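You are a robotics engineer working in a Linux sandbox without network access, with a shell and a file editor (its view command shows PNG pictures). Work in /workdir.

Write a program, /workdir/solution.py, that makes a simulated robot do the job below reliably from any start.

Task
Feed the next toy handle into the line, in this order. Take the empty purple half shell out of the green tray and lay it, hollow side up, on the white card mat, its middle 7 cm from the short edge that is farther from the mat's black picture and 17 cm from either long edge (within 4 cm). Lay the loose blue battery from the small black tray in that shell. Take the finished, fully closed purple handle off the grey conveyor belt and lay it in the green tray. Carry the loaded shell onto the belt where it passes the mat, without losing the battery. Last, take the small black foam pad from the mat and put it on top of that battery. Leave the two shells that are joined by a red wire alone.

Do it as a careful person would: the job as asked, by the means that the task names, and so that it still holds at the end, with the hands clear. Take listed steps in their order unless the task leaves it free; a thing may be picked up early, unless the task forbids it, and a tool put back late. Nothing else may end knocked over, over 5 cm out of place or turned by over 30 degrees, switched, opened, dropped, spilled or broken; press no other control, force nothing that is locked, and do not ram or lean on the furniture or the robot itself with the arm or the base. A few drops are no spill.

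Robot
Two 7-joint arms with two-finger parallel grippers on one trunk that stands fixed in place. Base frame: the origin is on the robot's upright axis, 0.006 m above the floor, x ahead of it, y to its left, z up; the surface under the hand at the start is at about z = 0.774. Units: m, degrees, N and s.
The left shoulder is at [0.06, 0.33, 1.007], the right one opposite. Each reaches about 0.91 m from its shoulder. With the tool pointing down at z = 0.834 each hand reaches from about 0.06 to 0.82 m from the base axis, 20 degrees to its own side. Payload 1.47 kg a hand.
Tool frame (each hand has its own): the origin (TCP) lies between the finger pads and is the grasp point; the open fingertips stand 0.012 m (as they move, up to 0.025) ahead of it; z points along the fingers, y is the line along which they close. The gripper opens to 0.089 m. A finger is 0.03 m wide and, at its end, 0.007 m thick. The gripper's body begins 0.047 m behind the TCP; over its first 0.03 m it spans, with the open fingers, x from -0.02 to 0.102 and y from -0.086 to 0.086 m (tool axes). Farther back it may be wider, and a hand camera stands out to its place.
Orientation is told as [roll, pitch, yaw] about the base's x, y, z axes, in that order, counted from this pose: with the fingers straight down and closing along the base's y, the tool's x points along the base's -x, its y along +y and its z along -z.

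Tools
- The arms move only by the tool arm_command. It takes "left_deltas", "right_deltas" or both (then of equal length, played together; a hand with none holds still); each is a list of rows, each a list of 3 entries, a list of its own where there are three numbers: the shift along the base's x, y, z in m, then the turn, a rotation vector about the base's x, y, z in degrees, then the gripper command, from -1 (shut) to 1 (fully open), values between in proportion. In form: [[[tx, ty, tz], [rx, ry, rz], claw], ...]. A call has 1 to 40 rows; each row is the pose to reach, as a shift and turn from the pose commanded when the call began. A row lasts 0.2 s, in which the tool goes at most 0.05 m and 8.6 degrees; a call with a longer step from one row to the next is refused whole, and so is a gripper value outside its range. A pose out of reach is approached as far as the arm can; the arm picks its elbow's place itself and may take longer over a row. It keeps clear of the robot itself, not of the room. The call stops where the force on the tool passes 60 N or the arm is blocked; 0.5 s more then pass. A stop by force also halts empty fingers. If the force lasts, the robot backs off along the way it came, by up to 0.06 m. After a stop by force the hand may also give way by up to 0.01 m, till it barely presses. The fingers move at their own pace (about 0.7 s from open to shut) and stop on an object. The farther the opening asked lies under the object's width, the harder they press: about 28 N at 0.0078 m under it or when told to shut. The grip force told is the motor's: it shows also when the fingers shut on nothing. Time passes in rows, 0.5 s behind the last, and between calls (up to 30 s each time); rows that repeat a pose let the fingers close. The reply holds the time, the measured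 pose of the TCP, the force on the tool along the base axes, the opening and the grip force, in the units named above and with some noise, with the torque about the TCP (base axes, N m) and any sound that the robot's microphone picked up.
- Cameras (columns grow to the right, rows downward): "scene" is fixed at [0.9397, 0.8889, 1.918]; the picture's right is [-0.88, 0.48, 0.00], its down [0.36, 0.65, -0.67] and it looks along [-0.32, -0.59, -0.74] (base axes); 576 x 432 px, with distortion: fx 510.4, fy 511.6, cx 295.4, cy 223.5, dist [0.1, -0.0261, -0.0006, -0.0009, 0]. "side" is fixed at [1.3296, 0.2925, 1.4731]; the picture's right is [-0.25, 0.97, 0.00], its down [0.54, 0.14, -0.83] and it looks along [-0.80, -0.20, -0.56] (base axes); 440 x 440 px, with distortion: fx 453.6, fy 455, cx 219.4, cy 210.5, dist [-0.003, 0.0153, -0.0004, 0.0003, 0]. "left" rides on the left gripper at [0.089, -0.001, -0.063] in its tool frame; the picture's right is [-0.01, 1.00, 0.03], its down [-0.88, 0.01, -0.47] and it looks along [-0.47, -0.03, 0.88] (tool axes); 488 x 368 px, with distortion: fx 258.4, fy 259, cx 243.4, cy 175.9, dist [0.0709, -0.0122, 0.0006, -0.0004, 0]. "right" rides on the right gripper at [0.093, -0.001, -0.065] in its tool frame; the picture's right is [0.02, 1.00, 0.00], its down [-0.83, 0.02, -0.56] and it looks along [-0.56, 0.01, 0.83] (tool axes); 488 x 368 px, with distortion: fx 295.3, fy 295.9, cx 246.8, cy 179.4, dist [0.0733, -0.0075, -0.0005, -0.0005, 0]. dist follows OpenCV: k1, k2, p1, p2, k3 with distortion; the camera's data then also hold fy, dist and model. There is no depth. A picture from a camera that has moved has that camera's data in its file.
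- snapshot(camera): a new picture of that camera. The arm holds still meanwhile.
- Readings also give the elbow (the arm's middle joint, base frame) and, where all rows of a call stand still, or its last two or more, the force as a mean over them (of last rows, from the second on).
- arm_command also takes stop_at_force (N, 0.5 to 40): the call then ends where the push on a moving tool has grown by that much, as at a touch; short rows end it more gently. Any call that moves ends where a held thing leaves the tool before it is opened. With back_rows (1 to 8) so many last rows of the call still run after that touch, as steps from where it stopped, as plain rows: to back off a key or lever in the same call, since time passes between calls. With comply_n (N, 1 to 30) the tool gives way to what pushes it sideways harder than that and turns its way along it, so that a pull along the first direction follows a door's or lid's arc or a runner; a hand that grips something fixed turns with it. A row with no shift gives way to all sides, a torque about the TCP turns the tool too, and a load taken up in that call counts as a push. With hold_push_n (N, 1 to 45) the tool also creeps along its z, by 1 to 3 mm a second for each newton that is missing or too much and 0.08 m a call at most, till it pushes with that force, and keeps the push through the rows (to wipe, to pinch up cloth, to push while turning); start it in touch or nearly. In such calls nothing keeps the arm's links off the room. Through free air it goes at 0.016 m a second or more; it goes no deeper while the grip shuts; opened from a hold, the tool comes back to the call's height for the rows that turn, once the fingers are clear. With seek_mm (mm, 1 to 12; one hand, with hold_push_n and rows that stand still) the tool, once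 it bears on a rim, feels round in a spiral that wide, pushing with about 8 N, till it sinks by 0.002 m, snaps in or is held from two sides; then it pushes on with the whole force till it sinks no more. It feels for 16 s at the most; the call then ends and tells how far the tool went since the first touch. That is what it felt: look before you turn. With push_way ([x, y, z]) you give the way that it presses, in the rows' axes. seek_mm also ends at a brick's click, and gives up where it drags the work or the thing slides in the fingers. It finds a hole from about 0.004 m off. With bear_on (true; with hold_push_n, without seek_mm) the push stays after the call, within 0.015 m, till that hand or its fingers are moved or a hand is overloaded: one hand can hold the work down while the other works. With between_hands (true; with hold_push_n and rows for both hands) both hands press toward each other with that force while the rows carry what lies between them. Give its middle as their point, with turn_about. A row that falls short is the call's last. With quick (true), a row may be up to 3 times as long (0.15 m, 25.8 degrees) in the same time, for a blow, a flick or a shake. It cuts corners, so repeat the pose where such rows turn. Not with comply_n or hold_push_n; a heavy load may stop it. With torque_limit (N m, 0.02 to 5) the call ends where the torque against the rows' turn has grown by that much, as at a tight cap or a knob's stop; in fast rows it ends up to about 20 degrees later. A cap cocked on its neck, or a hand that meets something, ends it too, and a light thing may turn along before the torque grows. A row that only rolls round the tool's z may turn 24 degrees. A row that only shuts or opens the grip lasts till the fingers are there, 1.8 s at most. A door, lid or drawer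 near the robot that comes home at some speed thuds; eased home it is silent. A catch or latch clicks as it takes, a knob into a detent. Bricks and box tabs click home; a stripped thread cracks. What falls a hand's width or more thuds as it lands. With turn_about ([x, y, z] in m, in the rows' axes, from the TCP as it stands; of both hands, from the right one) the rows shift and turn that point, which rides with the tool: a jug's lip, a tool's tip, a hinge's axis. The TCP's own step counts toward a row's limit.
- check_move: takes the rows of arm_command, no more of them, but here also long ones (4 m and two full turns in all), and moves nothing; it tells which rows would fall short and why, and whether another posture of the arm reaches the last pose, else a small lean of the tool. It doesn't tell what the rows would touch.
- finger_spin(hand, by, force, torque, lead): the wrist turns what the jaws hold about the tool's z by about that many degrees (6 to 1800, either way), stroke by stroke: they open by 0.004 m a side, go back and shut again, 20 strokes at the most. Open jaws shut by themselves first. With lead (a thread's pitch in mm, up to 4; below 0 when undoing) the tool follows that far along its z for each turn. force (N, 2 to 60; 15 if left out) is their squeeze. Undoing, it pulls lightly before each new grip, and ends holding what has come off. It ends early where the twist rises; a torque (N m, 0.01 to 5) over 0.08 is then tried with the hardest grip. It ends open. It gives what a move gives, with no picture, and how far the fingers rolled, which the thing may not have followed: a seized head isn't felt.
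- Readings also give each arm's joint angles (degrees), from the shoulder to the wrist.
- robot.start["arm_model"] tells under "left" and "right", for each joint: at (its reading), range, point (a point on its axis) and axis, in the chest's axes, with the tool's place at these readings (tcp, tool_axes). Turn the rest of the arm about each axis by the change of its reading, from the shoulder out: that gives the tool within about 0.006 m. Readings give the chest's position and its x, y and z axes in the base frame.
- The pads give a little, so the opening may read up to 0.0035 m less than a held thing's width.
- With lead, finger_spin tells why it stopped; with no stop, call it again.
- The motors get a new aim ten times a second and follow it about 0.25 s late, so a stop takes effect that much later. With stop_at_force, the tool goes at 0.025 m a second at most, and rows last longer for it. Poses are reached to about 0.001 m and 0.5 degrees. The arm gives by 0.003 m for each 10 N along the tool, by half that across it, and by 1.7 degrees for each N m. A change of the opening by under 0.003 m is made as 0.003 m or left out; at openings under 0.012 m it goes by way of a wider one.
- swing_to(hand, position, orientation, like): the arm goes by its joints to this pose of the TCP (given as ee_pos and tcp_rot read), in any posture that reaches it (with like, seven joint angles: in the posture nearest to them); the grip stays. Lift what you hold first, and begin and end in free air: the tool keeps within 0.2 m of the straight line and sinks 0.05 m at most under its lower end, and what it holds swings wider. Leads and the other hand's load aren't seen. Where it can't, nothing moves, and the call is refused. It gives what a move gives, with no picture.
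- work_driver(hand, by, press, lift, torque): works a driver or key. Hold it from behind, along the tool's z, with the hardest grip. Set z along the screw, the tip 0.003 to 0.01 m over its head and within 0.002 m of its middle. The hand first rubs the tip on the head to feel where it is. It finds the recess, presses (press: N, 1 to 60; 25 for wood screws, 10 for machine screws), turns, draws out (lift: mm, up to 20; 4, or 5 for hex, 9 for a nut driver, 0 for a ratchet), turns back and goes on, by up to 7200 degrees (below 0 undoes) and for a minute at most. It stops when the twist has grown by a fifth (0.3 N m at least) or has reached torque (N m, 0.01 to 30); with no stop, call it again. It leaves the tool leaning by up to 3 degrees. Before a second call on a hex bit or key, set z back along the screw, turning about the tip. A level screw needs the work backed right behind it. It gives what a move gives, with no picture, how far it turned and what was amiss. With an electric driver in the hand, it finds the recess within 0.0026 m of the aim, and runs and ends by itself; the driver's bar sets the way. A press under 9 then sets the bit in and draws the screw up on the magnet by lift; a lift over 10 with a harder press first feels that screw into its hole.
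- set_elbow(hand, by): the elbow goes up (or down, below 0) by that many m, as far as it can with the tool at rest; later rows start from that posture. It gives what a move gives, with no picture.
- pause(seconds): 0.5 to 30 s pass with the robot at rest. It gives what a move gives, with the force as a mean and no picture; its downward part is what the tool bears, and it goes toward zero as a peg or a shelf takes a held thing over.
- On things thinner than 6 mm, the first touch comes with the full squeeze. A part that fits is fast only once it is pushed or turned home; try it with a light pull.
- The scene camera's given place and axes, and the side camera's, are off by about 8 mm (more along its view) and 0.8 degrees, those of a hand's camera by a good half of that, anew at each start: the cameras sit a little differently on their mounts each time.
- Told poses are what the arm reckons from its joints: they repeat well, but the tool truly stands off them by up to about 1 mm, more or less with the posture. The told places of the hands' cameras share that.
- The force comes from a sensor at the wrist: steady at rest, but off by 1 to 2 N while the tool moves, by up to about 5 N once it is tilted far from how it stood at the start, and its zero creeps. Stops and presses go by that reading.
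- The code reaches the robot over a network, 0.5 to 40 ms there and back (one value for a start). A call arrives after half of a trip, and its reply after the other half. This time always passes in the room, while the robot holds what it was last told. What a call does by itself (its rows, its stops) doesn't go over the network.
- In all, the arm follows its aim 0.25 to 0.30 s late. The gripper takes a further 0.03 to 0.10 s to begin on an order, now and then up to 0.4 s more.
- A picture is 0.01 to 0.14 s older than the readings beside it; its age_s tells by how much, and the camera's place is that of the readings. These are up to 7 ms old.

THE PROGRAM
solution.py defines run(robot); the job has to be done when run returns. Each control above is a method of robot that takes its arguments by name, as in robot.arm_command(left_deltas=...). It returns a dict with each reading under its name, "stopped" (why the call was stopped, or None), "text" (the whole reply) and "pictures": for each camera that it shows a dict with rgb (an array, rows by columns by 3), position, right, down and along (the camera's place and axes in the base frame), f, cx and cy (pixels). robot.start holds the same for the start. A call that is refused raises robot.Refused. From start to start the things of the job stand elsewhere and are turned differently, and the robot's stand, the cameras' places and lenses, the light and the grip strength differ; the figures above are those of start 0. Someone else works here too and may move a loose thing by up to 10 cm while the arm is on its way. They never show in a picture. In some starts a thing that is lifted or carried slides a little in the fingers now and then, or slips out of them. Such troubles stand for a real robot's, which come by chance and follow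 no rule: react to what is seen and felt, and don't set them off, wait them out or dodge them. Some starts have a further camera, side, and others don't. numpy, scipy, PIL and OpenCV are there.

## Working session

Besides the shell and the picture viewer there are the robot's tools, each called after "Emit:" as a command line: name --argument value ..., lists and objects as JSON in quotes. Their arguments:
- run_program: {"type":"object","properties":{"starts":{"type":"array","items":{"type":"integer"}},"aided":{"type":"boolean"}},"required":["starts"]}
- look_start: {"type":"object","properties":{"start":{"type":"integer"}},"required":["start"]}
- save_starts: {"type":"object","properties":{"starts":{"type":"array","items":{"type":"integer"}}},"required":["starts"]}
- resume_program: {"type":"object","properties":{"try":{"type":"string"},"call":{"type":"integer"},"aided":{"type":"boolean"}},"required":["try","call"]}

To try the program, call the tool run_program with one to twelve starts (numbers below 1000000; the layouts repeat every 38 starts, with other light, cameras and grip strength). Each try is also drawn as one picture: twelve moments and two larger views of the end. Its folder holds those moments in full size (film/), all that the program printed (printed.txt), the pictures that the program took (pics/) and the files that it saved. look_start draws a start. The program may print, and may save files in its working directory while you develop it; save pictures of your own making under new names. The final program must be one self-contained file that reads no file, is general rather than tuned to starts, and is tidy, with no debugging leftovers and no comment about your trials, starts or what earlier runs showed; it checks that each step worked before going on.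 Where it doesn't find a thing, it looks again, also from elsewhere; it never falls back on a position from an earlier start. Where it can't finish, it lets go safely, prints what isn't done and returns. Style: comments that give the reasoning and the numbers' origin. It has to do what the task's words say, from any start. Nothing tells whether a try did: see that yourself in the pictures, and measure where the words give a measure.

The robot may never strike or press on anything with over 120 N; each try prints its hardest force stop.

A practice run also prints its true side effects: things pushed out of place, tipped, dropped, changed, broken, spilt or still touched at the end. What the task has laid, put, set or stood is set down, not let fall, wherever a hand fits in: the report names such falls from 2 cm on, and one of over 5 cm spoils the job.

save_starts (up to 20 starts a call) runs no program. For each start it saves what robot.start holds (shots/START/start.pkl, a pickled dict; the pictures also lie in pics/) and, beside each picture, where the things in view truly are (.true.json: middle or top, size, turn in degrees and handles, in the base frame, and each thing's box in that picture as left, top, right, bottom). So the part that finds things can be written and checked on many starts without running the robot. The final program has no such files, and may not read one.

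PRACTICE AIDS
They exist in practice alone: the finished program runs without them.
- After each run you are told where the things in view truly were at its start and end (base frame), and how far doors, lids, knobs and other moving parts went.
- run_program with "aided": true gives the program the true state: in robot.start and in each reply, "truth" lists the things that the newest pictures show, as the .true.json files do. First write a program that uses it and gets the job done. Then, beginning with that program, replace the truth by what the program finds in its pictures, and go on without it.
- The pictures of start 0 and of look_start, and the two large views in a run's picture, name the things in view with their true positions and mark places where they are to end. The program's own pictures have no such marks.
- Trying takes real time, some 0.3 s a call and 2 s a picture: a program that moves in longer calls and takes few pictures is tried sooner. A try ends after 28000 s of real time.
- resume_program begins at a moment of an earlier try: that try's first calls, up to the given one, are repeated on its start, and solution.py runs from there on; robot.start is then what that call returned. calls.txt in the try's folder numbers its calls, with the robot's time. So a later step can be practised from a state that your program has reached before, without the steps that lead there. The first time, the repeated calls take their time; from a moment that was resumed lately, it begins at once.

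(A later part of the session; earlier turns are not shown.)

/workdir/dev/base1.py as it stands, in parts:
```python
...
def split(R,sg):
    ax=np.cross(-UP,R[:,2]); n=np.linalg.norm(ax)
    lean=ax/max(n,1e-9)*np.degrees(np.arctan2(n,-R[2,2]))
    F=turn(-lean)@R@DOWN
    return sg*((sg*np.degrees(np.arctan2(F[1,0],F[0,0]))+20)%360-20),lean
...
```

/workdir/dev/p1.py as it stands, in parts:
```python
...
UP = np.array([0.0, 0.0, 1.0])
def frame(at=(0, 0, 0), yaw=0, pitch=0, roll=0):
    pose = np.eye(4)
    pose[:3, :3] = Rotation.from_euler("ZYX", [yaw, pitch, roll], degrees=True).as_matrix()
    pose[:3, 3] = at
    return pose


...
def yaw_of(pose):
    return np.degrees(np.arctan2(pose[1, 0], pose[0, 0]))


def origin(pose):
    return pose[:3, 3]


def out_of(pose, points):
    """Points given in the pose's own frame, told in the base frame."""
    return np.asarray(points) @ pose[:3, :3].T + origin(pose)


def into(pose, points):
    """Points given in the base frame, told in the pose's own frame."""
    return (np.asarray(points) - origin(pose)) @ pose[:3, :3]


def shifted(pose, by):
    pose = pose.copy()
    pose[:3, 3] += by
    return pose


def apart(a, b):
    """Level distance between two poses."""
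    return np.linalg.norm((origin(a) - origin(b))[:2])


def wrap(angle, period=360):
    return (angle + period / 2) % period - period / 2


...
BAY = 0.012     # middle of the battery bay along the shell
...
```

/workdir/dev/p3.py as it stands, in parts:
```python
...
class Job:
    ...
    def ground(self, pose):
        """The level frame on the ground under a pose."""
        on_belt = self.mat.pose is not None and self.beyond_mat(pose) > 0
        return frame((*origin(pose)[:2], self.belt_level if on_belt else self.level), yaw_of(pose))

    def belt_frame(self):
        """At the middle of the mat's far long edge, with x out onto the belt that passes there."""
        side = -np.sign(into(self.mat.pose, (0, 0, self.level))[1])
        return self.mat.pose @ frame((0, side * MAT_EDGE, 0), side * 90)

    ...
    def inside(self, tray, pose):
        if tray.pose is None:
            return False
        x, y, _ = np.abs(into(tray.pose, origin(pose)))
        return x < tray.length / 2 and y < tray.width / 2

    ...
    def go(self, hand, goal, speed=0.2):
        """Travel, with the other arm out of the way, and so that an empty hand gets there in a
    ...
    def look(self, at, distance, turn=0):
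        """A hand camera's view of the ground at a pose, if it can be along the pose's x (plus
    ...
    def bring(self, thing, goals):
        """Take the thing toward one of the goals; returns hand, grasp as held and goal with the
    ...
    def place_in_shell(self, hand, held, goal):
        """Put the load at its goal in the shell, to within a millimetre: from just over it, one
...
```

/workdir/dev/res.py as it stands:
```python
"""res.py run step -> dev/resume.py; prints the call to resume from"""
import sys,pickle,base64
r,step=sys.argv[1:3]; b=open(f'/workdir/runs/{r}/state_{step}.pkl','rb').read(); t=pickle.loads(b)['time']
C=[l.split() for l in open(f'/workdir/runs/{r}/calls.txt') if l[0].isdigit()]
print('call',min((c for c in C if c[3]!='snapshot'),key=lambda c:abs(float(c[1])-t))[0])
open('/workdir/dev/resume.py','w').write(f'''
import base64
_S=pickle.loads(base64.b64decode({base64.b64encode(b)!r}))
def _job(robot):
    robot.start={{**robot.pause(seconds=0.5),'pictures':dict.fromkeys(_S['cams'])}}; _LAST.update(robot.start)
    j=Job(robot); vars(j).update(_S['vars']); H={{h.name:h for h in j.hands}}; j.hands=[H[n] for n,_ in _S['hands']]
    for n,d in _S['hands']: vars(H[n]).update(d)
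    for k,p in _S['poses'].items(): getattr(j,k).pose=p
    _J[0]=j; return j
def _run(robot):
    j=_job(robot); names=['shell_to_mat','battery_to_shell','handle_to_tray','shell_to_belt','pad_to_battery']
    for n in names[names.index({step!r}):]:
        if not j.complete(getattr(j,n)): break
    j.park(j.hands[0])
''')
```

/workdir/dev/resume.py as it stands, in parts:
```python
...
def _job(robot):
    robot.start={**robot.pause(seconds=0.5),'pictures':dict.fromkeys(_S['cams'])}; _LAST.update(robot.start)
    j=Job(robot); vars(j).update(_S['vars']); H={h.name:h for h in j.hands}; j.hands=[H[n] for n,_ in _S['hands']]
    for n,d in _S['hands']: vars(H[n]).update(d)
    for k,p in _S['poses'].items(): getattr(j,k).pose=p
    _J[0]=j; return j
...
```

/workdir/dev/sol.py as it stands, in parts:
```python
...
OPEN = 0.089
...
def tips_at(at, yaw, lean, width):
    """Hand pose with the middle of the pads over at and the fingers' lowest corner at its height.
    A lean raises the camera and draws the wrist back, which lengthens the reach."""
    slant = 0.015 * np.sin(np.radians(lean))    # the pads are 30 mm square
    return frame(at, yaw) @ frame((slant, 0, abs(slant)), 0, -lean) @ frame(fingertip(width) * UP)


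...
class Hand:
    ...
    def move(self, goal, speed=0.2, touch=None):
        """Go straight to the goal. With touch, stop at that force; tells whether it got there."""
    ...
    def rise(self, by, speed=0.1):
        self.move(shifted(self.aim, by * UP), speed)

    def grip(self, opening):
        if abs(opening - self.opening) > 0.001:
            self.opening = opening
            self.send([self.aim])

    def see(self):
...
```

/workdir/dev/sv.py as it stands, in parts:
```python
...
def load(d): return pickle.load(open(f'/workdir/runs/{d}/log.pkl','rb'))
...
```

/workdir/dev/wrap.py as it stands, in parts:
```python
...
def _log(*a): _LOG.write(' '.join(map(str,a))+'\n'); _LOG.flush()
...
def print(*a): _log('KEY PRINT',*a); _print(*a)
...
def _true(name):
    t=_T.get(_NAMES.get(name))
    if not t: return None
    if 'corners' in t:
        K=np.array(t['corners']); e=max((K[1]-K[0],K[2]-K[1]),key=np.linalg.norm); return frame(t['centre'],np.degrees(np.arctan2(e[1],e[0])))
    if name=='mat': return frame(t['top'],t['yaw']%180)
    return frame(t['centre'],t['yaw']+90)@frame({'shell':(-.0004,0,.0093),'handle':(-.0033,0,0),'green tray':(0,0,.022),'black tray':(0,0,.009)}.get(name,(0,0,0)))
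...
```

```bash
cd /workdir && n=$(grep -n 'STEP shell_to_belt' runs/024_start3805/log.txt | cut -d: -f1); dev/lg 024_start3805 $((n+8)),$((n+85)) 130 | grep -v 'search shell'; cd dev; python3 res.py 024_start3808 pad_to_battery
```

```text
 block 2 .61 [.454 .34 ] .20 [.458 .292] .20 [.373 .294]
 l 259.5 n 12 [.454 .3395 .8928] [100 0 0] w .0883 .2 F [-.1 -.2 .3] 
 l 260.4 n 2 [.4538 .3403 .8559] [100 0 0] w .0883 .0 F [-.3 .0 -.1] 
snap 33 left pad_to_battery/bring/take/hover
 block 1 .47 [.453 .341] .31 [.467 .302] .22 [.468 .374]
 l 261.8 n 2 [.4537 .3403 .8559] [100 0 0] w .04 .1 F [-.3 .1 -.4] 
 l 262.7 n 2 [.4539 .3398 .8508] [100 0 0] w .04 .1 F [-.2 .3 .1] 
 l 265.3 n 10 [.4538 .3398 .8104] [100 0 0] w .04 .1 F [-.4 .2 .1] T 
 l 267.0 n 2 [.4539 .3398 .8107] [100 0 0] w .0064 4.0 F [-.2 .0 .6] 
 l 268.3 n 4 [.4536 .3398 .8528] [100 0 0] w .0064 3.8 F [-.2 .4 -.1] 
 l 271.0 n 11 [.7278 .2214 .8655] [88 0 0] w .0064 3.4 F [-.3 .4 -.2] 
snap 34 left pad_to_battery/place_in_shell/home_in
 fit pad q .57 [.7277 .2229 .8431] [88. 3.3 .1]
 fit shell q 1.00 [.7264 .2367 .7972] [-92.6 -2.4 -.1]
 l 272.2 n 3 [.7276 .2214 .8358] [88 0 0] w .0064 3.5 F [-.4 -.1 .2] 
 l 274.1 n 7 [.7276 .2218 .8264] [88 0 0] w .0064 3.7 F [-.1 .0 .0] T 
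 l 275.3 n 2 [.7284 .2211 .8261] [87 0 0] w .024 .0 F [-.1 .1 -.1] 
 l 276.8 n 5 [.7283 .2213 .8564] [87 0 0] w .0243 .0 F [-.4 .1 .3] 
 l 277.9 n 3 [.7279 .2214 .8927] [87 0 0] w .0243 .0 F [-.2 .2 -.5] 
 l 281.6 n 15 [.7275 .2192 .9716] [ -2 -15 0] w .0243 .0 F [-.5 .0 -.3] 
 l 283.1 n 2 [.7275 .2192 .9714] [ -2 -15 0] w .089 .1 F [-.4 -.3 -.4] 
snap 35 left pad_to_battery/pad_on_shell/find/look
 fit shell q .94 [.7262 .2379 .797 ] [-92.9 -2.5 -. ]
 block 1 .30 [.726 .209]
 fit pad q .40 [.7212 .2256 .8026] [-74.7 -2.3 .2]
 fit pad q .98 [.7263 .2091 .804 ] [109.7 4.6 78. ]
 LIES pad_on_shell (array([29.1 1.5 5.8]) array([-157.5 2.4 77. ]))
 l 287.3 n 17 [.7269 .2095 .893] [110 0 0] w .089 .1 F [-.5 .0 .3] 
 l 289.0 n 2 [.7269 .2087 .8522] [110 0 0] w .089 .1 F [-.2 .0 -.2] 
snap 36 left pad_to_battery/bring/take/hover
 block 1 .37 [.722 .214]
KEY PRINT Trying again: the pad was moved
 l 290.1 n 3 [.7267 .2089 .8921] [110 0 0] w .089 .0 F [-.1 .0 .1] 
 l 294.1 n 17 [.7264 .2205 .9704] [ -3 -15 0] w .089 .2 F [-.2 .0 -.5] 
snap 37 left pad_to_battery/pad_on_shell/find/look
 fit shell q .94 [.7261 .2374 .7969] [-92.8 -2.5 -. ]
 block 1 .29 [.725 .209] .15 [.619 .116]
 fit pad q .40 [.7212 .224 .8026] [-74.4 -2.3 .3]
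 fit pad q 1.00 [.7256 .2088 .8024] [107.2 .2 -2. ]
 LIES pad_on_shell (array([28.8 .8 4.3]) array([-159.9 -2.2 -2.9]))
 l 298.4 n 17 [.7254 .2088 .8913] [108 0 0] w .089 .1 F [-.5 -.2 .0] 
 l 299.4 n 2 [.7258 .2086 .8522] [108 0 0] w .089 .1 F [-.5 -.4 .5] 
snap 38 left pad_to_battery/bring/take/hover
 block 1 .49 [.724 .214]
 l 300.8 n 2 [.7258 .2085 .852] [108 0 0] w .0403 .0 F [-.4 -.3 -.1] 
 l 301.8 n 2 [.7258 .2087 .848] [108 0 0] w .0403 .1 F [-.2 .2 .2] 
 l 303.8 n 10 [.7258 .2087 .8224] [108 0 0] w .0403 .3 F [-.6 -.1 1.0] T TOUCH
 l 304.7 n 2 [.7257 .2086 .8245] [108 0 0] w .0403 .2 F [-.3 .3 .0] 
 l 306.0 n 2 [.7258 .2085 .8248] [108 0 0] w .0051 5.3 F [-.1 .0 .5] 
 l 307.1 n 3 [.7259 .2086 .8526] [108 0 0] w .0051 5.3 F [-.4 .1 -.4] 
 l 308.5 n 4 [.7271 .2224 .8668] [87 0 0] w .0051 5.6 F [-.3 .0 .2] 
snap 39 left pad_to_battery/place_in_shell/home_in
 fit pad q .61 [.7273 .2244 .8442] [86.9 2.1 -.2]
 fit shell q 1.00 [.7265 .2375 .7971] [-92.3 -2.4 -.1]
 l 309.6 n 3 [.7279 .2224 .8364] [88 0 0] w .0051 5.1 F [-.3 -.1 -.1] 
 l 311.6 n 7 [.7275 .2224 .8265] [88 0 0] w .0051 5.2 F [-.4 .1 .1] T 
 l 312.7 n 2 [.7275 .2224 .8265] [88 0 0] w .0243 .0 F [-.1 .1 .3] 
 l 314.2 n 5 [.7276 .2224 .8561] [88 0 0] w .0243 .1 F [-.5 -.2 -.3] 
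 l 315.4 n 3 [.7278 .2222 .8932] [88 0 0] w .0243 .0 F [-.4 .2 -.2] 
 l 318.9 n 15 [.727 .2206 .971] [ -3 -15 0] w .0243 .0 F [-.5 .1 -.5] 
 l 320.2 n 2 [.727 .2205 .9708] [ -3 -15 0] w .089 .0 F [-.3 .1 -.6] 
snap 40 left pad_to_battery/pad_on_shell/find/look
 fit shell q .94 [.7264 .2377 .797 ] [-92.4 -2.5 -. ]
 block 1 .25 [.73 .224] .16 [.618 .114]
 fit pad q 1.00 [.7293 .2226 .8028] [-92.4 -2.3 -4.6]
 LIES pad_on_shell (array([15.1 3.5 5.1]) array([-.1 .1 -4.5]))
KEY STEP pad_to_battery True t 320.2
 l 323.7 n 10 [.4205 .2749 1.0479] [0 0 0] w .089 .0 F [-.2 -.1 -.2] 
 l 326.7 n 12 [.2801 .65 1.0473] [0 0 0] w .089 .0 F [-.2 .1 -.1] 
KEY STEP <lambda> True t 326.7
KEY PRINT All steps are done.
call 141
```

```bash
cd /workdir && cat > dev/x3.py <<'EOF'
def _run(robot):
    j=_job(robot); M=j.mat.pose; B=j.belt_frame()
    def true():
        t=_T['foam pad']; return frame(t['centre'],yaw_of(_true('pad')))
    j.look(M@frame((.1,0,0)),.3); st=j.still_there
    j.still_there=lambda t,v:True if t is j.pad else st(t,v)
    lg=j.let_go
    def let_go(hand):
        hand.see(); S=_true('shell'); _log('KEY before',hand.width,hand.squeeze,np.round(into(S,origin(true()))*1e3,1),_T['foam pad'].get('tilt'),'top',round((_T['foam pad']['top_z']-S[2,3])*1e3,1),'bat top',round((_T['spare battery']['top_z']-S[2,3])*1e3,1)); lg(hand)
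    for hold,h in [(.008,.0183),(.010,.0183),(.010,.0183),(.005,.0183),(.005,.0183),(.005,.0183),(.005,.0205),(.005,.0205),(.005,.0205),(.011,.0183)]:
        j.pad.pose=true(); j.grips[j.pad].hold=hold
        if j.inside(j.shell,j.pad.pose):
            j.let_go=lg; j.grips[j.pad].hold=.008
            hand,held,goal=j.bring(j.pad,[j.ground(B@frame((.07,into(B,origin(j.shell.pose))[1],0),90))])
            j.go(hand,shifted(goal@held,.02*UP)); hand.see(); t=_T['foam pad']; hand.rise(j.belt_level+.001-(2*t['centre'][2]-t['top_z'])); lg(hand); hand.grip(OPEN); hand.see(); j.pad.pose=true(); j.grips[j.pad].hold=hold
        _log('KEY --',hold,h,'height',round((_T['foam pad']['top_z']-_T['foam pad']['centre'][2])*2e3,1))
        j.let_go=let_go
        j.place_in_shell(*j.bring(j.pad,[j.ground(j.shell.pose)@frame((BAY+.003,.0018,h))])); j.hands[0].grip(OPEN); j.hands[0].see()
        S=_true('shell'); _log('KEY after',np.round(into(S,origin(true()))*1e3,1),_T['foam pad'].get('tilt'),round(wrap(yaw_of(true())-yaw_of(S),180)))
def _judge(s): pass
EOF
dev/mk wrap resume x3
```

```text
1159 dev/sol.py
```

Emit:
resume_program --try "024_start3808" --call 141 --aided true

```text
start 3808: the program crashed; ended at 244 s after 19 calls; force stops 0; side effects: pad is still touched; picture: runs/025_start3808/film.png
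truly, at the start (base frame, m): spare back shell middle [0.436, -0.234, 0.793], turned -95.0 degrees; card mat top [0.434, 0.255, 0.785], turned -91.0 degrees; spare battery middle [0.413, -0.063, 0.792], turned 91.0 degrees; finished handle number eleven middle [0.763, 0.088, 0.799], turned -58.0 degrees; shell tray top [0.417, -0.292, 0.785], turned -95.0 degrees; conveyor belt top [0.757, 0.193, 0.782], turned -93.0 degrees; foam pad middle [0.482, 0.346, 0.791]; toy handle number one power button middle [0.458, 0.181, 0.808], slid to -0.0 (shut 0.0, open 0.001); toy handle number one mode button middle [0.442, 0.181, 0.807], slid to -0.0 (shut 0.0, open 0.001); toy handle number one plus button middle [0.429, 0.18, 0.807], slid to -0.0 (shut 0.0, open 0.001); toy handle number one minus button middle [0.416, 0.18, 0.806], slid to -0.0 (shut 0.0, open 0.001); front shell middle [0.435, 0.18, 0.796], turned -88.0 degrees; battery lead middle [0.413, 0.202, 0.795]; battery middle [0.452, 0.225, 0.796], turned -84.0 degrees; toy handle number one middle [0.44, 0.224, 0.792], turned -84.0 degrees; wire tool rest middle [0.45, -0.145, 0.81], turned -92.0 degrees
truly, at the end (base frame, m): spare back shell middle [0.736, 0.3, 0.79], turned -1.0 degrees; card mat top [0.434, 0.255, 0.785], turned -91.0 degrees; spare battery middle [0.736, 0.31, 0.792], turned 179.0 degrees; finished handle number eleven middle [0.42, -0.292, 0.802], turned -95.0 degrees; shell tray top [0.417, -0.292, 0.785], turned -95.0 degrees; conveyor belt top [0.757, 0.193, 0.782], turned -93.0 degrees; foam pad middle [0.734, 0.316, 0.807]; padded hammer middle [0.491, 0.446, 0.802], turned -3.0 degrees; main switch middle [0.418, -0.641, 0.856], turned to 45.0 degrees (shut -45.0, open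 45.0); direction switch middle [0.42, -0.591, 0.856], turned to -30.0 degrees (shut -30.0, open 30.0); emergency stop knob middle [0.469, -0.638, 0.867], slid to 0.0 (shut 0.0, open 0.008); speed dial middle [0.423, -0.541, 0.856], turned to 0.0 degrees (shut -90.0, open 90.0); stop button middle [0.425, -0.486, 0.851], slid to -0.0 (shut 0.0, open 0.004); battery middle [0.452, 0.225, 0.796], turned -84.0 degrees; reset button middle [0.475, -0.523, 0.851], slid to -0.0 (shut 0.0, open 0.004); toy handle number one power button middle [0.458, 0.181, 0.808], slid to -0.0 (shut 0.0, open 0.001)
truly, parts that move: toy handle number one power button slides from 0 (shut) to 1 (open) mm: -0 at the start, -0 to -0 on the way, -0 at the end; toy handle number one mode button slides from 0 (shut) to 1 (open) mm: -0 at the start, -0 to -0 on the way, -0 at the end; toy handle number one plus button slides from 0 (shut) to 1 (open) mm: -0 at the start, -0 to -0 on the way, -0 at the end; toy handle number one minus button slides from 0 (shut) to 1 (open) mm: -0 at the start, -0 to -0 on the way, -0 at the end; start button slides from 0 (shut) to 4 (open) mm: -0 at the start, -0 to -0 on the way, -0 at the end; stop button slides from 0 (shut) to 4 (open) mm: -0 at the start, -0 to -0 on the way, -0 at the end; reset button slides from 0 (shut) to 4 (open) mm: -0 at the start, -0 to -0 on the way, -0 at the end; speed dial turns from -90 (shut) to 90 (open) degrees: 0 at the start, 0 to 0 on the way, 0 at the end
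Traceback (most recent call last):
  File "solution.py", line 1229, in run
    try: s=_Spy(robot); _T0.update(_T); _run(s); _judge(s)
                                        ~~~~^^^
  File "solution.py", line 1263, in _run
    j.place_in_shell(*j.bring(j.pad,[j.ground(j.shell.pose)@frame((BAY+.003,.0018,h))])); j.hands[0].grip(OPEN); j.hands[0].see()
    ~~~~~~~~~~~~~~~~^^^^^^^^^^^^^^^^^^^^^^^^^^^^^^^^^^^^^^^^^^^^^^^^^^^^^^^^^^^^^^^^^^^^
  File "solution.py", line 1058, in place_in_shell
    self.let_go(hand)
    ~~~~~~~~~~~^^^^^^
  File "solution.py", line 1254, in let_go
    hand.see(); S=_true('shell'); _log('KEY before',hand.width,hand.squeeze,np.round(into(S,origin(true()))*1e3,1),_T['foam pad'].get('tilt'),'top',round((_T['foam pad']['top_z']-S[2,3])*1e3,1),'bat top',round((_T['spare battery']['top_z']-S[2,3])*1e3,1)); lg(hand)
                                                                                                                                                                                                                   ~~~~~~~~~~~~~~~~~~~^^^^^^^^^
KeyError: 'top_z'
```

```bash
cd /workdir && dev/key "" 60
```

```text
== 025_start3808: 
5:KEY -- 0.008 0.0183 height 10.0
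25:KEY Traceback (most recent call last):
36:    hand.see(); S=_true('shell'); _log('KEY before',hand.width,hand.squeeze,np.round(into(S,origin(true()))*1e3,1),_T['foam pad'].get('tilt'),'top',round((_T['foam pad
```

```bash
cd /workdir && sed -i "s/_T\['spare battery'\]\['top_z'\]/_T['spare battery']['centre'][2]+.007/" dev/x3.py && dev/mk wrap resume x3
```

```text
1159 dev/sol.py
```

Emit:
resume_program --try "024_start3808" --call 141 --aided true

```text
start 3808: the program crashed; ended at 249 s after 23 calls; force stops 0; side effects: none; picture: runs/026_start3808/film.png
truly, at the start (base frame, m): spare back shell middle [0.436, -0.234, 0.793], turned -95.0 degrees; card mat top [0.434, 0.255, 0.785], turned -91.0 degrees; spare battery middle [0.413, -0.063, 0.792], turned 91.0 degrees; finished handle number eleven middle [0.763, 0.088, 0.799], turned -58.0 degrees; shell tray top [0.417, -0.292, 0.785], turned -95.0 degrees; conveyor belt top [0.757, 0.193, 0.782], turned -93.0 degrees; foam pad middle [0.482, 0.346, 0.791]; toy handle number one power button middle [0.458, 0.181, 0.808], slid to -0.0 (shut 0.0, open 0.001); toy handle number one mode button middle [0.442, 0.181, 0.807], slid to -0.0 (shut 0.0, open 0.001); toy handle number one plus button middle [0.429, 0.18, 0.807], slid to -0.0 (shut 0.0, open 0.001); toy handle number one minus button middle [0.416, 0.18, 0.806], slid to -0.0 (shut 0.0, open 0.001); front shell middle [0.435, 0.18, 0.796], turned -88.0 degrees; battery lead middle [0.413, 0.202, 0.795]; battery middle [0.452, 0.225, 0.796], turned -84.0 degrees; toy handle number one middle [0.44, 0.224, 0.792], turned -84.0 degrees; wire tool rest middle [0.45, -0.145, 0.81], turned -92.0 degrees
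truly, at the end (base frame, m): spare back shell middle [0.736, 0.3, 0.79], turned -1.0 degrees; card mat top [0.434, 0.255, 0.785], turned -91.0 degrees; spare battery middle [0.736, 0.31, 0.792], turned 179.0 degrees; finished handle number eleven middle [0.42, -0.292, 0.802], turned -95.0 degrees; shell tray top [0.417, -0.292, 0.785], turned -95.0 degrees; conveyor belt top [0.757, 0.193, 0.782], turned -93.0 degrees; foam pad middle [0.807, 0.246, 0.788]; padded hammer middle [0.491, 0.446, 0.802], turned -3.0 degrees; main switch middle [0.418, -0.641, 0.856], turned to 45.0 degrees (shut -45.0, open 45.0); direction switch middle [0.42, -0.591, 0.856], turned to -30.0 degrees (shut -30.0, open 30.0); emergency stop knob middle [0.469, -0.638, 0.867], slid to 0.0 (shut 0.0, open 0.008); speed dial middle [0.423, -0.541, 0.856], turned to 0.0 degrees (shut -90.0, open 90.0); stop button middle [0.425, -0.486, 0.851], slid to -0.0 (shut 0.0, open 0.004); battery middle [0.452, 0.225, 0.796], turned -84.0 degrees; reset button middle [0.475, -0.523, 0.851], slid to -0.0 (shut 0.0, open 0.004); toy handle number one power button middle [0.458, 0.181, 0.808], slid to -0.0 (shut 0.0, open 0.001)
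truly, parts that move: toy handle number one power button slides from 0 (shut) to 1 (open) mm: -0 at the start, -0 to -0 on the way, -0 at the end; toy handle number one mode button slides from 0 (shut) to 1 (open) mm: -0 at the start, -0 to -0 on the way, -0 at the end; toy handle number one plus button slides from 0 (shut) to 1 (open) mm: -0 at the start, -0 to -0 on the way, -0 at the end; toy handle number one minus button slides from 0 (shut) to 1 (open) mm: -0 at the start, -0 to -0 on the way, -0 at the end; main switch turns from -45 (shut) to 45 (open) degrees: 45 at the start, 45 to 45 on the way, 45 at the end; direction switch turns from -30 (shut) to 30 (open) degrees: -30 at the start, -30 to -30 on the way, -30 at the end; emergency stop knob slides from 0 (shut) to 8 (open) mm: 0 at the start, 0 to 0 on the way, 0 at the end; speed dial turns from -90 (shut) to 90 (open) degrees: 0 at the start, 0 to 0 on the way, 0 at the end
Traceback (most recent call last):
  File "solution.py", line 1229, in run
    try: s=_Spy(robot); _T0.update(_T); _run(s); _judge(s)
                                        ~~~~^^^
  File "solution.py", line 1263, in _run
    j.place_in_shell(*j.bring(j.pad,[j.ground(j.shell.pose)@frame((BAY+.003,.0018,h))])); j.hands[0].grip(OPEN); j.hands[0].see()
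                      ~~~~~~~^^^^^^^^^^^^^^^^^^^^^^^^^^^^^^^^^^^^^^^^^^^^^^^^^^^^^^^^^^
  File "solution.py", line 879, in bring
    raise Mishap(f"no hand can get at the {thing.name}")
<run_path>.Mishap: no hand can get at the pad
```

```bash
cd /workdir && dev/key "" 60
```

```text
== 026_start3808: 
5:KEY -- 0.008 0.0183 height 10.0
25:KEY before 0.0056 5.1 [15.4  2.3  6.7] None top 12.7 bat top -0.3
30:KEY after [-52.4 -71.9 -11.3] None 6
31:KEY -- 0.01 0.0183 height 10.0
32:KEY Traceback (most recent call last):
```

```bash
cd /workdir && cat > dev/x3.py <<'EOF'
def _run(robot):
    j=_job(robot); M=j.mat.pose; B=j.belt_frame()
    def true():
        t=_T['foam pad']; return frame(t['centre'],yaw_of(_true('pad')))
    def ht(): return round((_T['foam pad']['top_z']-_T['foam pad']['centre'][2])*2e3,1)
    j.look(M@frame((.1,0,0)),.3); j.still_there=lambda t,v:True; hand=j.hands[0]
    home=j.ground(frame(out_of(M,(-.19,0,0))))
    for hold,style in [(h,s) for h,s in [(.011,[.024]),(.010,[.024]),(.009,[.024]),(.008,[.012,.0155,.024]),(.008,[.0145,.024]),(.008,[.024]),(0,[.024]),(0,[.012,.0155,.024])] for _ in range(3)]:
        j.pad.pose=true(); j.grips[j.pad].hold=.010 if ht()<12 else .006
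        if apart(j.pad.pose,home)>.05:
            hand,held,goal=j.bring(j.pad,[home]); j.go(hand,shifted(goal@held,.001*UP)); j.let_go(hand); hand.grip(OPEN); hand.see()
        g=j.ground(true()); g=min((g,g@frame(yaw=180)),key=lambda p:abs(yaw_of(p)))@tips_at((0,0,.0027),0,0,.014)
        hand.move(shifted(g,.02*UP)); hand.grip(.04); hand.move(g,.05); P=true(); h0=ht(); hand.grip(hold); a=(hand.width,hand.squeeze); hand.rise(.02); hand.rise(-.0175,.03); hand.see(); b=(hand.width,hand.squeeze); Q=true(); h1=ht(); ws=[]
        for w in style: hand.grip(w); ws.append(hand.width)
        hand.rise(.03); hand.grip(OPEN); hand.see()
        _log('KEY',hold,style,a,b,ws,'in hand',np.round(into(P,origin(Q))*1e3,1),h0,h1,'after',np.round(into(P,origin(true()))*1e3,1),ht())
def _judge(s): pass
EOF
dev/mk wrap resume x3
```

```text
1159 dev/sol.py
```

Emit:
resume_program --try "024_start3808" --call 141 --aided true

```text
start 3808: the program crashed; ended at 412 s after 170 calls; force stops 0; side effects: none; picture: runs/027_start3808/film.png
truly, at the start (base frame, m): spare back shell middle [0.436, -0.234, 0.793], turned -95.0 degrees; card mat top [0.434, 0.255, 0.785], turned -91.0 degrees; spare battery middle [0.413, -0.063, 0.792], turned 91.0 degrees; finished handle number eleven middle [0.763, 0.088, 0.799], turned -58.0 degrees; shell tray top [0.417, -0.292, 0.785], turned -95.0 degrees; conveyor belt top [0.757, 0.193, 0.782], turned -93.0 degrees; foam pad middle [0.482, 0.346, 0.791]; toy handle number one power button middle [0.458, 0.181, 0.808], slid to -0.0 (shut 0.0, open 0.001); toy handle number one mode button middle [0.442, 0.181, 0.807], slid to -0.0 (shut 0.0, open 0.001); toy handle number one plus button middle [0.429,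 0.18, 0.807], slid to -0.0 (shut 0.0, open 0.001); toy handle number one minus button middle [0.416, 0.18, 0.806], slid to -0.0 (shut 0.0, open 0.001); front shell middle [0.435, 0.18, 0.796], turned -88.0 degrees; battery lead middle [0.413, 0.202, 0.795]; battery middle [0.452, 0.225, 0.796], turned -84.0 degrees; toy handle number one middle [0.44, 0.224, 0.792], turned -84.0 degrees; wire tool rest middle [0.45, -0.145, 0.81], turned -92.0 degrees
truly, at the end (base frame, m): spare back shell middle [0.736, 0.3, 0.79], turned -1.0 degrees; card mat top [0.434, 0.255, 0.785], turned -91.0 degrees; spare battery middle [0.736, 0.31, 0.792], turned 179.0 degrees; finished handle number eleven middle [0.42, -0.292, 0.802], turned -95.0 degrees; shell tray top [0.417, -0.292, 0.785], turned -95.0 degrees; conveyor belt top [0.757, 0.193, 0.782], turned -93.0 degrees; foam pad middle [0.505, 0.34, 0.791]; small parts tray middle [0.438, -0.065, 0.792], turned -92.0 degrees; crumpled wad of tape middle [0.314, 0.005, 0.786], turned -131.0 degrees; crumpled wad of tape middle [0.277, 0.01, 0.786], turned -18.0 degrees; wire tool rest middle [0.45, -0.145, 0.81], turned -92.0 degrees; toy handle number one minus button middle [0.416, 0.18, 0.806], slid to -0.0 (shut 0.0, open 0.001); toy handle number one plus button middle [0.429, 0.18, 0.807], slid to -0.0 (shut 0.0, open 0.001); front shell middle [0.435, 0.18, 0.796], turned -88.0 degrees; toy handle number one power button middle [0.458, 0.181, 0.808], slid to -0.0 (shut 0.0, open 0.001); toy handle number one middle [0.44, 0.224, 0.792], turned -84.0 degrees
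truly, parts that move: toy handle number one power button slides from 0 (shut) to 1 (open) mm: -0 at the start, -0 to -0 on the way, -0 at the end; toy handle number one mode button slides from 0 (shut) to 1 (open) mm: -0 at the start, -0 to -0 on the way, -0 at the end; toy handle number one plus button slides from 0 (shut) to 1 (open) mm: -0 at the start, -0 to -0 on the way, -0 at the end; toy handle number one minus button slides from 0 (shut) to 1 (open) mm: -0 at the start, -0 to -0 on the way, -0 at the end; main switch turns from -45 (shut) to 45 (open) degrees: 45 at the start, 45 to 45 on the way, 45 at the end; direction switch turns from -30 (shut) to 30 (open) degrees: -30 at the start, -30 to -30 on the way, -30 at the end; emergency stop knob slides from 0 (shut) to 8 (open) mm: 0 at the start, 0 to 0 on the way, 0 at the end; speed dial turns from -90 (shut) to 90 (open) degrees: 0 at the start, 0 to 0 on the way, 0 at the end
Traceback (most recent call last):
  File "solution.py", line 1229, in run
    try: s=_Spy(robot); _T0.update(_T); _run(s); _judge(s)
                                        ~~~~^^^
  File "solution.py", line 1256, in _run
    hand,held,goal=j.bring(j.pad,[home]); j.go(hand,shifted(goal@held,.001*UP)); j.let_go(hand); hand.grip(OPEN); hand.see()
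                   ~~~~~~~^^^^^^^^^^^^^^
  File "solution.py", line 881, in bring
    self.take(thing, hand, taken, held)
    ~~~~~~~~~^^^^^^^^^^^^^^^^^^^^^^^^^^
  File "solution.py", line 849, in take
    raise Mishap(f"the fingers didn't close on the {thing.name}")
<run_path>.Mishap: the fingers didn't close on the pad
```

```bash
cd /workdir && grep KEY runs/027*/log.txt | cut -c1-220
```

```text
KEY 0.011 [0.024] (0.0115, 1.4) (0.0115, 1.5) [0.0237] in hand [0. 0. 2.] 10.0 10.0 after [0. 0. 0.] 10.0
KEY 0.011 [0.024] (0.0088, 2.3) (0.0088, 2.0) [0.0237] in hand [1.  0.1 2. ] 10.0 12.0 after [1.  0.1 0. ] 10.0
KEY 0.011 [0.024] (0.0115, 1.9) (0.0115, 1.1) [0.0237] in hand [0. 0. 2.] 10.0 10.0 after [-1.  -0.1  0. ] 10.0
KEY 0.01 [0.024] (0.0109, 1.9) (0.0104, 1.5) [0.0237] in hand [1.  0.1 2. ] 10.0 10.0 after [0. 0. 0.] 10.0
KEY 0.01 [0.024] (0.0072, 2.9) (0.0072, 3.2) [0.024] in hand [0. 0. 2.] 10.0 12.0 after [0. 0. 0.] 10.0
KEY 0.01 [0.024] (0.0077, 3.5) (0.0077, 2.8) [0.0243] in hand [0. 0. 2.] 10.0 12.0 after [-1.  -0.1  0. ] 10.0
KEY 0.009 [0.024] (0.0091, 2.5) (0.0091, 2.1) [0.0243] in hand [1.  0.1 2. ] 10.0 10.0 after [1.  0.1 0. ] 10.0
KEY 0.009 [0.024] (0.0091, 1.8) (0.0091, 2.2) [0.0243] in hand [0. 0. 1.] 10.0 12.0 after [-1.  -0.1  0. ] 10.0
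KEY 0.009 [0.024] (0.0096, 2.1) (0.0091, 1.4) [0.0243] in hand [0. 0. 2.] 10.0 10.0 after [0. 0. 0.] 10.0
KEY 0.008 [0.012, 0.0155, 0.024] (0.0056, 5.7) (0.0056, 5.2) [0.012, 0.0152, 0.024] in hand [0. 0. 2.] 10.0 12.0 after [-1.  -0.1  0. ] 10.0
KEY 0.008 [0.012, 0.0155, 0.024] (0.0051, 6.5) (0.0051, 5.4) [0.0128, 0.0157, 0.0232] in hand [0. 0. 2.] 10.0 10.0 after [-1.9 33.9 46. ] 18.0
KEY 0.008 [0.012, 0.0155, 0.024] (0.0056, 5.6) (0.0051, 5.8) [0.0128, 0.0157, 0.0237] in hand [  2.4 -10.2   2. ] 16.0 16.0 after [-5.5 23.4 44. ] 16.0
KEY Traceback (most recent call last):
```

```bash
cd /workdir && cat > tmp/h1.py <<'EOF'
import sys,glob,json; sys.path.insert(0,'/workdir/dev')
from sol import *
import collections
names=collections.Counter()
for d in sorted(glob.glob('/workdir/shots/*'),key=lambda s:int(s.split('/')[-1])):
    T={}
    for f in glob.glob(d+'/pics/*.true.json'):
        J=json.load(open(f)); J=J if isinstance(J,list) else J.get('things',J)
        for t in J: T[t['name']+('_top' if 'top' in t else '')]=t
    names.update(T.keys())
    m=T['card mat_top']; c=np.array(m['top'][:2])+(.32,0)
    o=sorted([(round(float(np.abs(np.array(t['centre'][:2])-c).max()),2),n,np.round(np.array(t['centre'][:2])-c,2).tolist()) for n,t in T.items() if 'centre' in t and ('handle' in n or 'shell' in n) and 'button' not in n and t['centre'][0]>c[0]-.15])[:3]
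    print(d.split('/')[-1],o, T['spare back shell'].get('tilt'), round((T['foam pad']['top_z']-T['foam pad']['centre'][2])*2e3) if 'foam pad' in T else None)
print([n for n in names if 'button' not in n])
EOF
python3 tmp/h1.py | sed 's/finished handle number/fh/g; s/toy handle number/th/g' | cut -c1-900
```

```text
0 [(0.18, 'fh eleven', [0.01, -0.18])] 2 10
1 [(0.16, 'fh eleven', [0.02, -0.16])] 2 10
2 [(0.13, 'fh eleven', [0.02, -0.13])] 2 10
3 [(0.11, 'fh eleven', [0.04, -0.12])] 2 12
4 [(0.15, 'fh eleven', [0.03, -0.15])] 2 10
5 [(0.17, 'fh eleven', [0.01, -0.17])] 2 10
6 [(0.17, 'fh eleven', [0.0, -0.17])] 2 10
7 [(0.14, 'fh eleven', [0.02, -0.14])] 2 10
8 [(0.17, 'fh eleven', [0.01, -0.17])] 2 10
9 [(0.16, 'fh eleven', [0.01, -0.16])] 2 10
10 [(0.11, 'fh eleven', [0.04, -0.11])] 2 10
11 [(0.11, 'fh eleven', [0.03, -0.11])] 2 12
12 [(0.16, 'fh eleven', [0.03, -0.16])] 2 10
13 [(0.17, 'fh eleven', [0.01, -0.17])] 2 10
14 [(0.11, 'fh eleven', [0.04, -0.11])] 2 12
15 [(0.1, 'fh eleven', [0.04, -0.1])] 2 10
16 [(0.13, 'fh eleven', [0.02, -0.13])] 2 10
17 [(0.15, 'fh eleven', [0.02, -0.15])] 2 10
18 [(0.12, 'fh eleven', [0.03, -0.12])] 2 12
19 [(0.18, 'fh eleven', [0.03, -0.18])] 2 10
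20 [(0.13, 'fh eleven', [0.05, -0.13])] 2 10
21 [(0.13, 'fh eleven', [0.03, -0.13])] 2 10
22 [(0.14, 'fh eleven', [0.04, -0.14])] 2 10
23 [(0.18, 'fh eleven', [0.01, -0.18])] 2 10
24 [(0.15, 'fh eleven', [0.03, -0.15])] 2 10
25 [(0.11, 'fh eleven', [0.05, -0.11])] 2 10
26 [(0.18, 'fh eleven', [0.03, -0.18])] 2 10
27 [(0.17, 'fh eleven', [0.01, -0.18])] 2 10
28 [(0.19, 'fh eleven', [0.01, -0.19])] 2 12
29 [(0.12, 'fh eleven', [0.04, -0.12])] 2 10
30 [(0.11, 'fh eleven', [0.03, -0.11])] 2 10
31 [(0.17, 'fh eleven', [0.01, -0.16])] 2 10
32 [(0.16, 'fh eleven', [0.02, -0.16])] 2 10
33 [(0.15, 'fh eleven', [0.02, -0.15])] 2 10
34 [(0.12, 'fh eleven', [0.03, -0.12])] 2 10
35 [(0.11, 'fh eleven', [0.04, -0.11])] 2 10
36 [(0.14, 'fh eleven', [0.03, -0.14])] 2 10
37 [(0.13, 'fh eleven', [0.04, -0.13])] 2 10
['spare back shell', 'card mat_top', 'spare battery', 'fh eleven', 'shell tray_top', 'conveyor belt_top', 'foam pad', 'shell tray', 'wire tool rest', 'speed dial', 'front shell', 'battery', 'battery lead', 'th one', 'small parts tray', 'flat strip of tape', 'padded hammer', 'crumpled wad of tape']
```

```bash
cd /workdir && n=$(grep -n 'STEP shell_to_belt' runs/020_start2008/log.txt | cut -d: -f1); dev/lg 020_start2008 $((n)),$((n+40)) 130 | grep -v 'search shell'; cd runs; echo; for d in 01[0-9]_*; do echo -n "$d: "; awk '/pad_to_battery\/.*take/{f=1} f' $d/log.txt 2>/dev/null| grep -E '^  [lr] ' | head -8 | tail -5 | sed -E 's/.*\] w ([0-9.]+) ([0-9.]+) F.*/\1@\2/' | tr '\n' ' '; echo; done | grep '@'; cat 02[04]_*/log.txt | grep -E '^  [lr] ' | sed -E 's/.*\] w ([0-9.]+) ([0-9.]+) F.*/\1 \2/' | awk '$1>0.08{c[$2]++} END{for(k in c) print k,c[k]}' | sort -n
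```

```text
KEY STEP shell_to_belt True t 235.4
 l 238.7 n 13 [.5361 .3149 .9853] [0 0 0] w .0889 .0 F [-1.1 .2 -.2] 
snap 30 left pad_to_battery/find/wide_views/look
 block 1 .58 [.571 .301] .39 [.529 .436] .36 [.494 .439]
 l 242.1 n 11 [.5692 .3182 .9123] [-75 0 0] w .0889 .1 F [-.8 -.1 -.1] 
snap 31 left pad_to_battery/find/look
 l 245.3 n 13 [.5507 .2975 .9048] [15 0 0] w .0889 .1 F [-1.0 -.2 .0] 
snap 32 left pad_to_battery/find/spot_pad/look
 block 2 .63 [.568 .3 ] .22 [.583 .26 ]
 l 249.4 n 16 [.5685 .2951 .8902] [100 -30 0] w .0889 .1 F [-1.1 .3 .0] 
 l 250.3 n 2 [.5687 .2956 .8562] [100 -30 0] w .0889 .0 F [-1.1 .2 -.2] 
snap 33 left pad_to_battery/bring/take/hover
 block 1 .62 [.568 .301] .24 [.581 .263] .21 [.574 .315]
 l 251.7 n 2 [.5687 .2956 .8564] [100 -30 0] w .04 .2 F [-1.2 .2 -.3] 
 l 252.7 n 2 [.5688 .2954 .8521] [100 -30 0] w .04 .0 F [-1.3 .1 -.1] 
 l 255.3 n 10 [.5689 .295 .811] [100 -30 0] w .04 .1 F [-1.1 .3 .0] T 
 l 257.1 n 2 [.5687 .295 .8118] [100 -30 0] w .0072 .9 F [-1.1 .2 .3] 
 l 258.2 n 3 [.5689 .295 .8504] [100 -30 0] w .0072 .6 F [-1.4 .2 -.1] 
 l 261.8 n 15 [.8333 .2397 .8661] [ -4 -30 0] w .0072 1.5 F [-1.2 -.5 -.4] 
snap 34 left pad_to_battery/place_in_shell/home_in
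 in hand pad [ -8.6 -.3 -26.3] None
 fit pad q .00 [.8383 .2394 .8393] [-4.4 -. .1] err [ .8 -.3 .3] 2.2
 fit shell q .82 [.8232 .2409 .7939] [-3.7 -2.5 . ] err [ 1.7 -1. .6] .3
 l 263.0 n 3 [.8332 .2418 .8362] [ -4 -30 0] w .0072 1.0 F [-1.1 -.1 -.2] 
 l 265.0 n 7 [.8335 .2417 .826] [ -4 -30 0] w .0072 1.0 F [-.7 -.1 .2] T 
 l 266.1 n 2 [.8335 .2416 .826] [ -4 -30 0] w .0245 .0 F [-.7 -.2 .0] 
 l 267.7 n 5 [.8331 .2414 .856] [ -4 -30 0] w .0245 .1 F [-1.4 .2 -.4] 
 l 268.9 n 3 [.833 .2413 .8903] [ -4 -30 0] w .0245 .1 F [-.9 -.2 .0] 
 l 271.2 n 9 [.7863 .3259 .9524] [-64 -30 0] w .0245 .0 F [-.9 .1 -.5] 
 l 272.8 n 2 [.7863 .3257 .9523] [-64 -30 0] w .0889 .0 F [-.9 .0 -.3] 
snap 35 left pad_to_battery/pad_on_shell/find/look
 fit shell q .99 [.8235 .2391 .794 ] [-4.3 -2.5 .1] err [ 2.1 -2.8 .7] -.3
 block 1 .38 [.839 .241]
 fit pad q 1.00 [.8397 .2401 .7998] [-5.2 -1.8 -4.7] err [-.9 1.9 .8] -.3
 LIES pad_on_shell (array([16.3 2.2 5.1]) array([-.9 .6 -4.8]))
KEY STEP pad_to_battery True t 272.8
 l 276.1 n 13 [.4192 .3278 1.0464] [0 0 0] w .0889 .1 F [-.8 .0 .0] 
 l 278.6 n 10 [.2792 .6499 1.0472] [0 0 0] w .0889 .0 F [-1.2 -.1 -.1] 
KEY STEP <lambda> True t 278.6
KEY PRINT All steps are done.

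016_start2: 0.0888@0.2 0.0888@0.1 0.0888@0.0 0.0888@0.1 
016_start26: 0.0888@0.1 0.0888@0.2 0.0888@0.0 0.0888@0.1 
017_start0: 0.0116@2.2 0.0112@0.8 0.0112@1.1 0.0112@1.4 0.0112@1.5 
017_start13: 0.0112@1.3 0.0112@0.7 0.0112@1.3 0.0112@1.1 0.0112@1.2 
017_start15: 0.0113@0.8 0.0113@1.2 0.0113@1.1 0.0113@1.2 0.0113@1.2 
017_start19: 0.0116@0.6 0.0396@0.0 0.0396@0.0 0.0396@0.1 0.0884@0.1 
017_start24: 0.0112@1.6 0.0112@1.6 0.0112@1.2 0.0112@1.4 0.0112@1.4 
017_start30: 0.0115@1.7 0.0115@0.7 0.0115@1.2 0.0115@1.2 0.0115@1.2 
017_start32: 0.0112@0.5 0.0401@0.1 0.0401@0.1 0.0401@0.1 0.0887@0.0 
017_start35: 0.0115@1.6 0.0115@0.6 0.0115@1.1 0.0887@0.1 0.0887@0.0 
017_start37: 0.0112@1.3 0.0112@1.4 0.0112@1.6 0.0112@0.9 0.0112@1.5 
018_start1000: 0.0084@3.0 0.0084@2.8 0.0084@2.2 0.0084@2.2 0.0084@2.1 
018_start1001: 0.0087@1.9 0.0084@1.7 0.0084@2.4 0.0084@2.1 0.0084@2.2 
018_start1002: 0.009@2.1 0.0086@2.4 0.0086@2.3 0.0086@2.2 0.0086@1.5 
018_start1003: 0.0053@5.4 0.0405@0.0 0.0405@0.1 0.0405@0.1 0.0888@0.0 
018_start1004: 0.0084@2.3 0.0084@2.0 0.0084@1.8 0.0084@1.9 0.0084@2.6 
0.0 486
0.1 472
0.2 66
0.3 2
```

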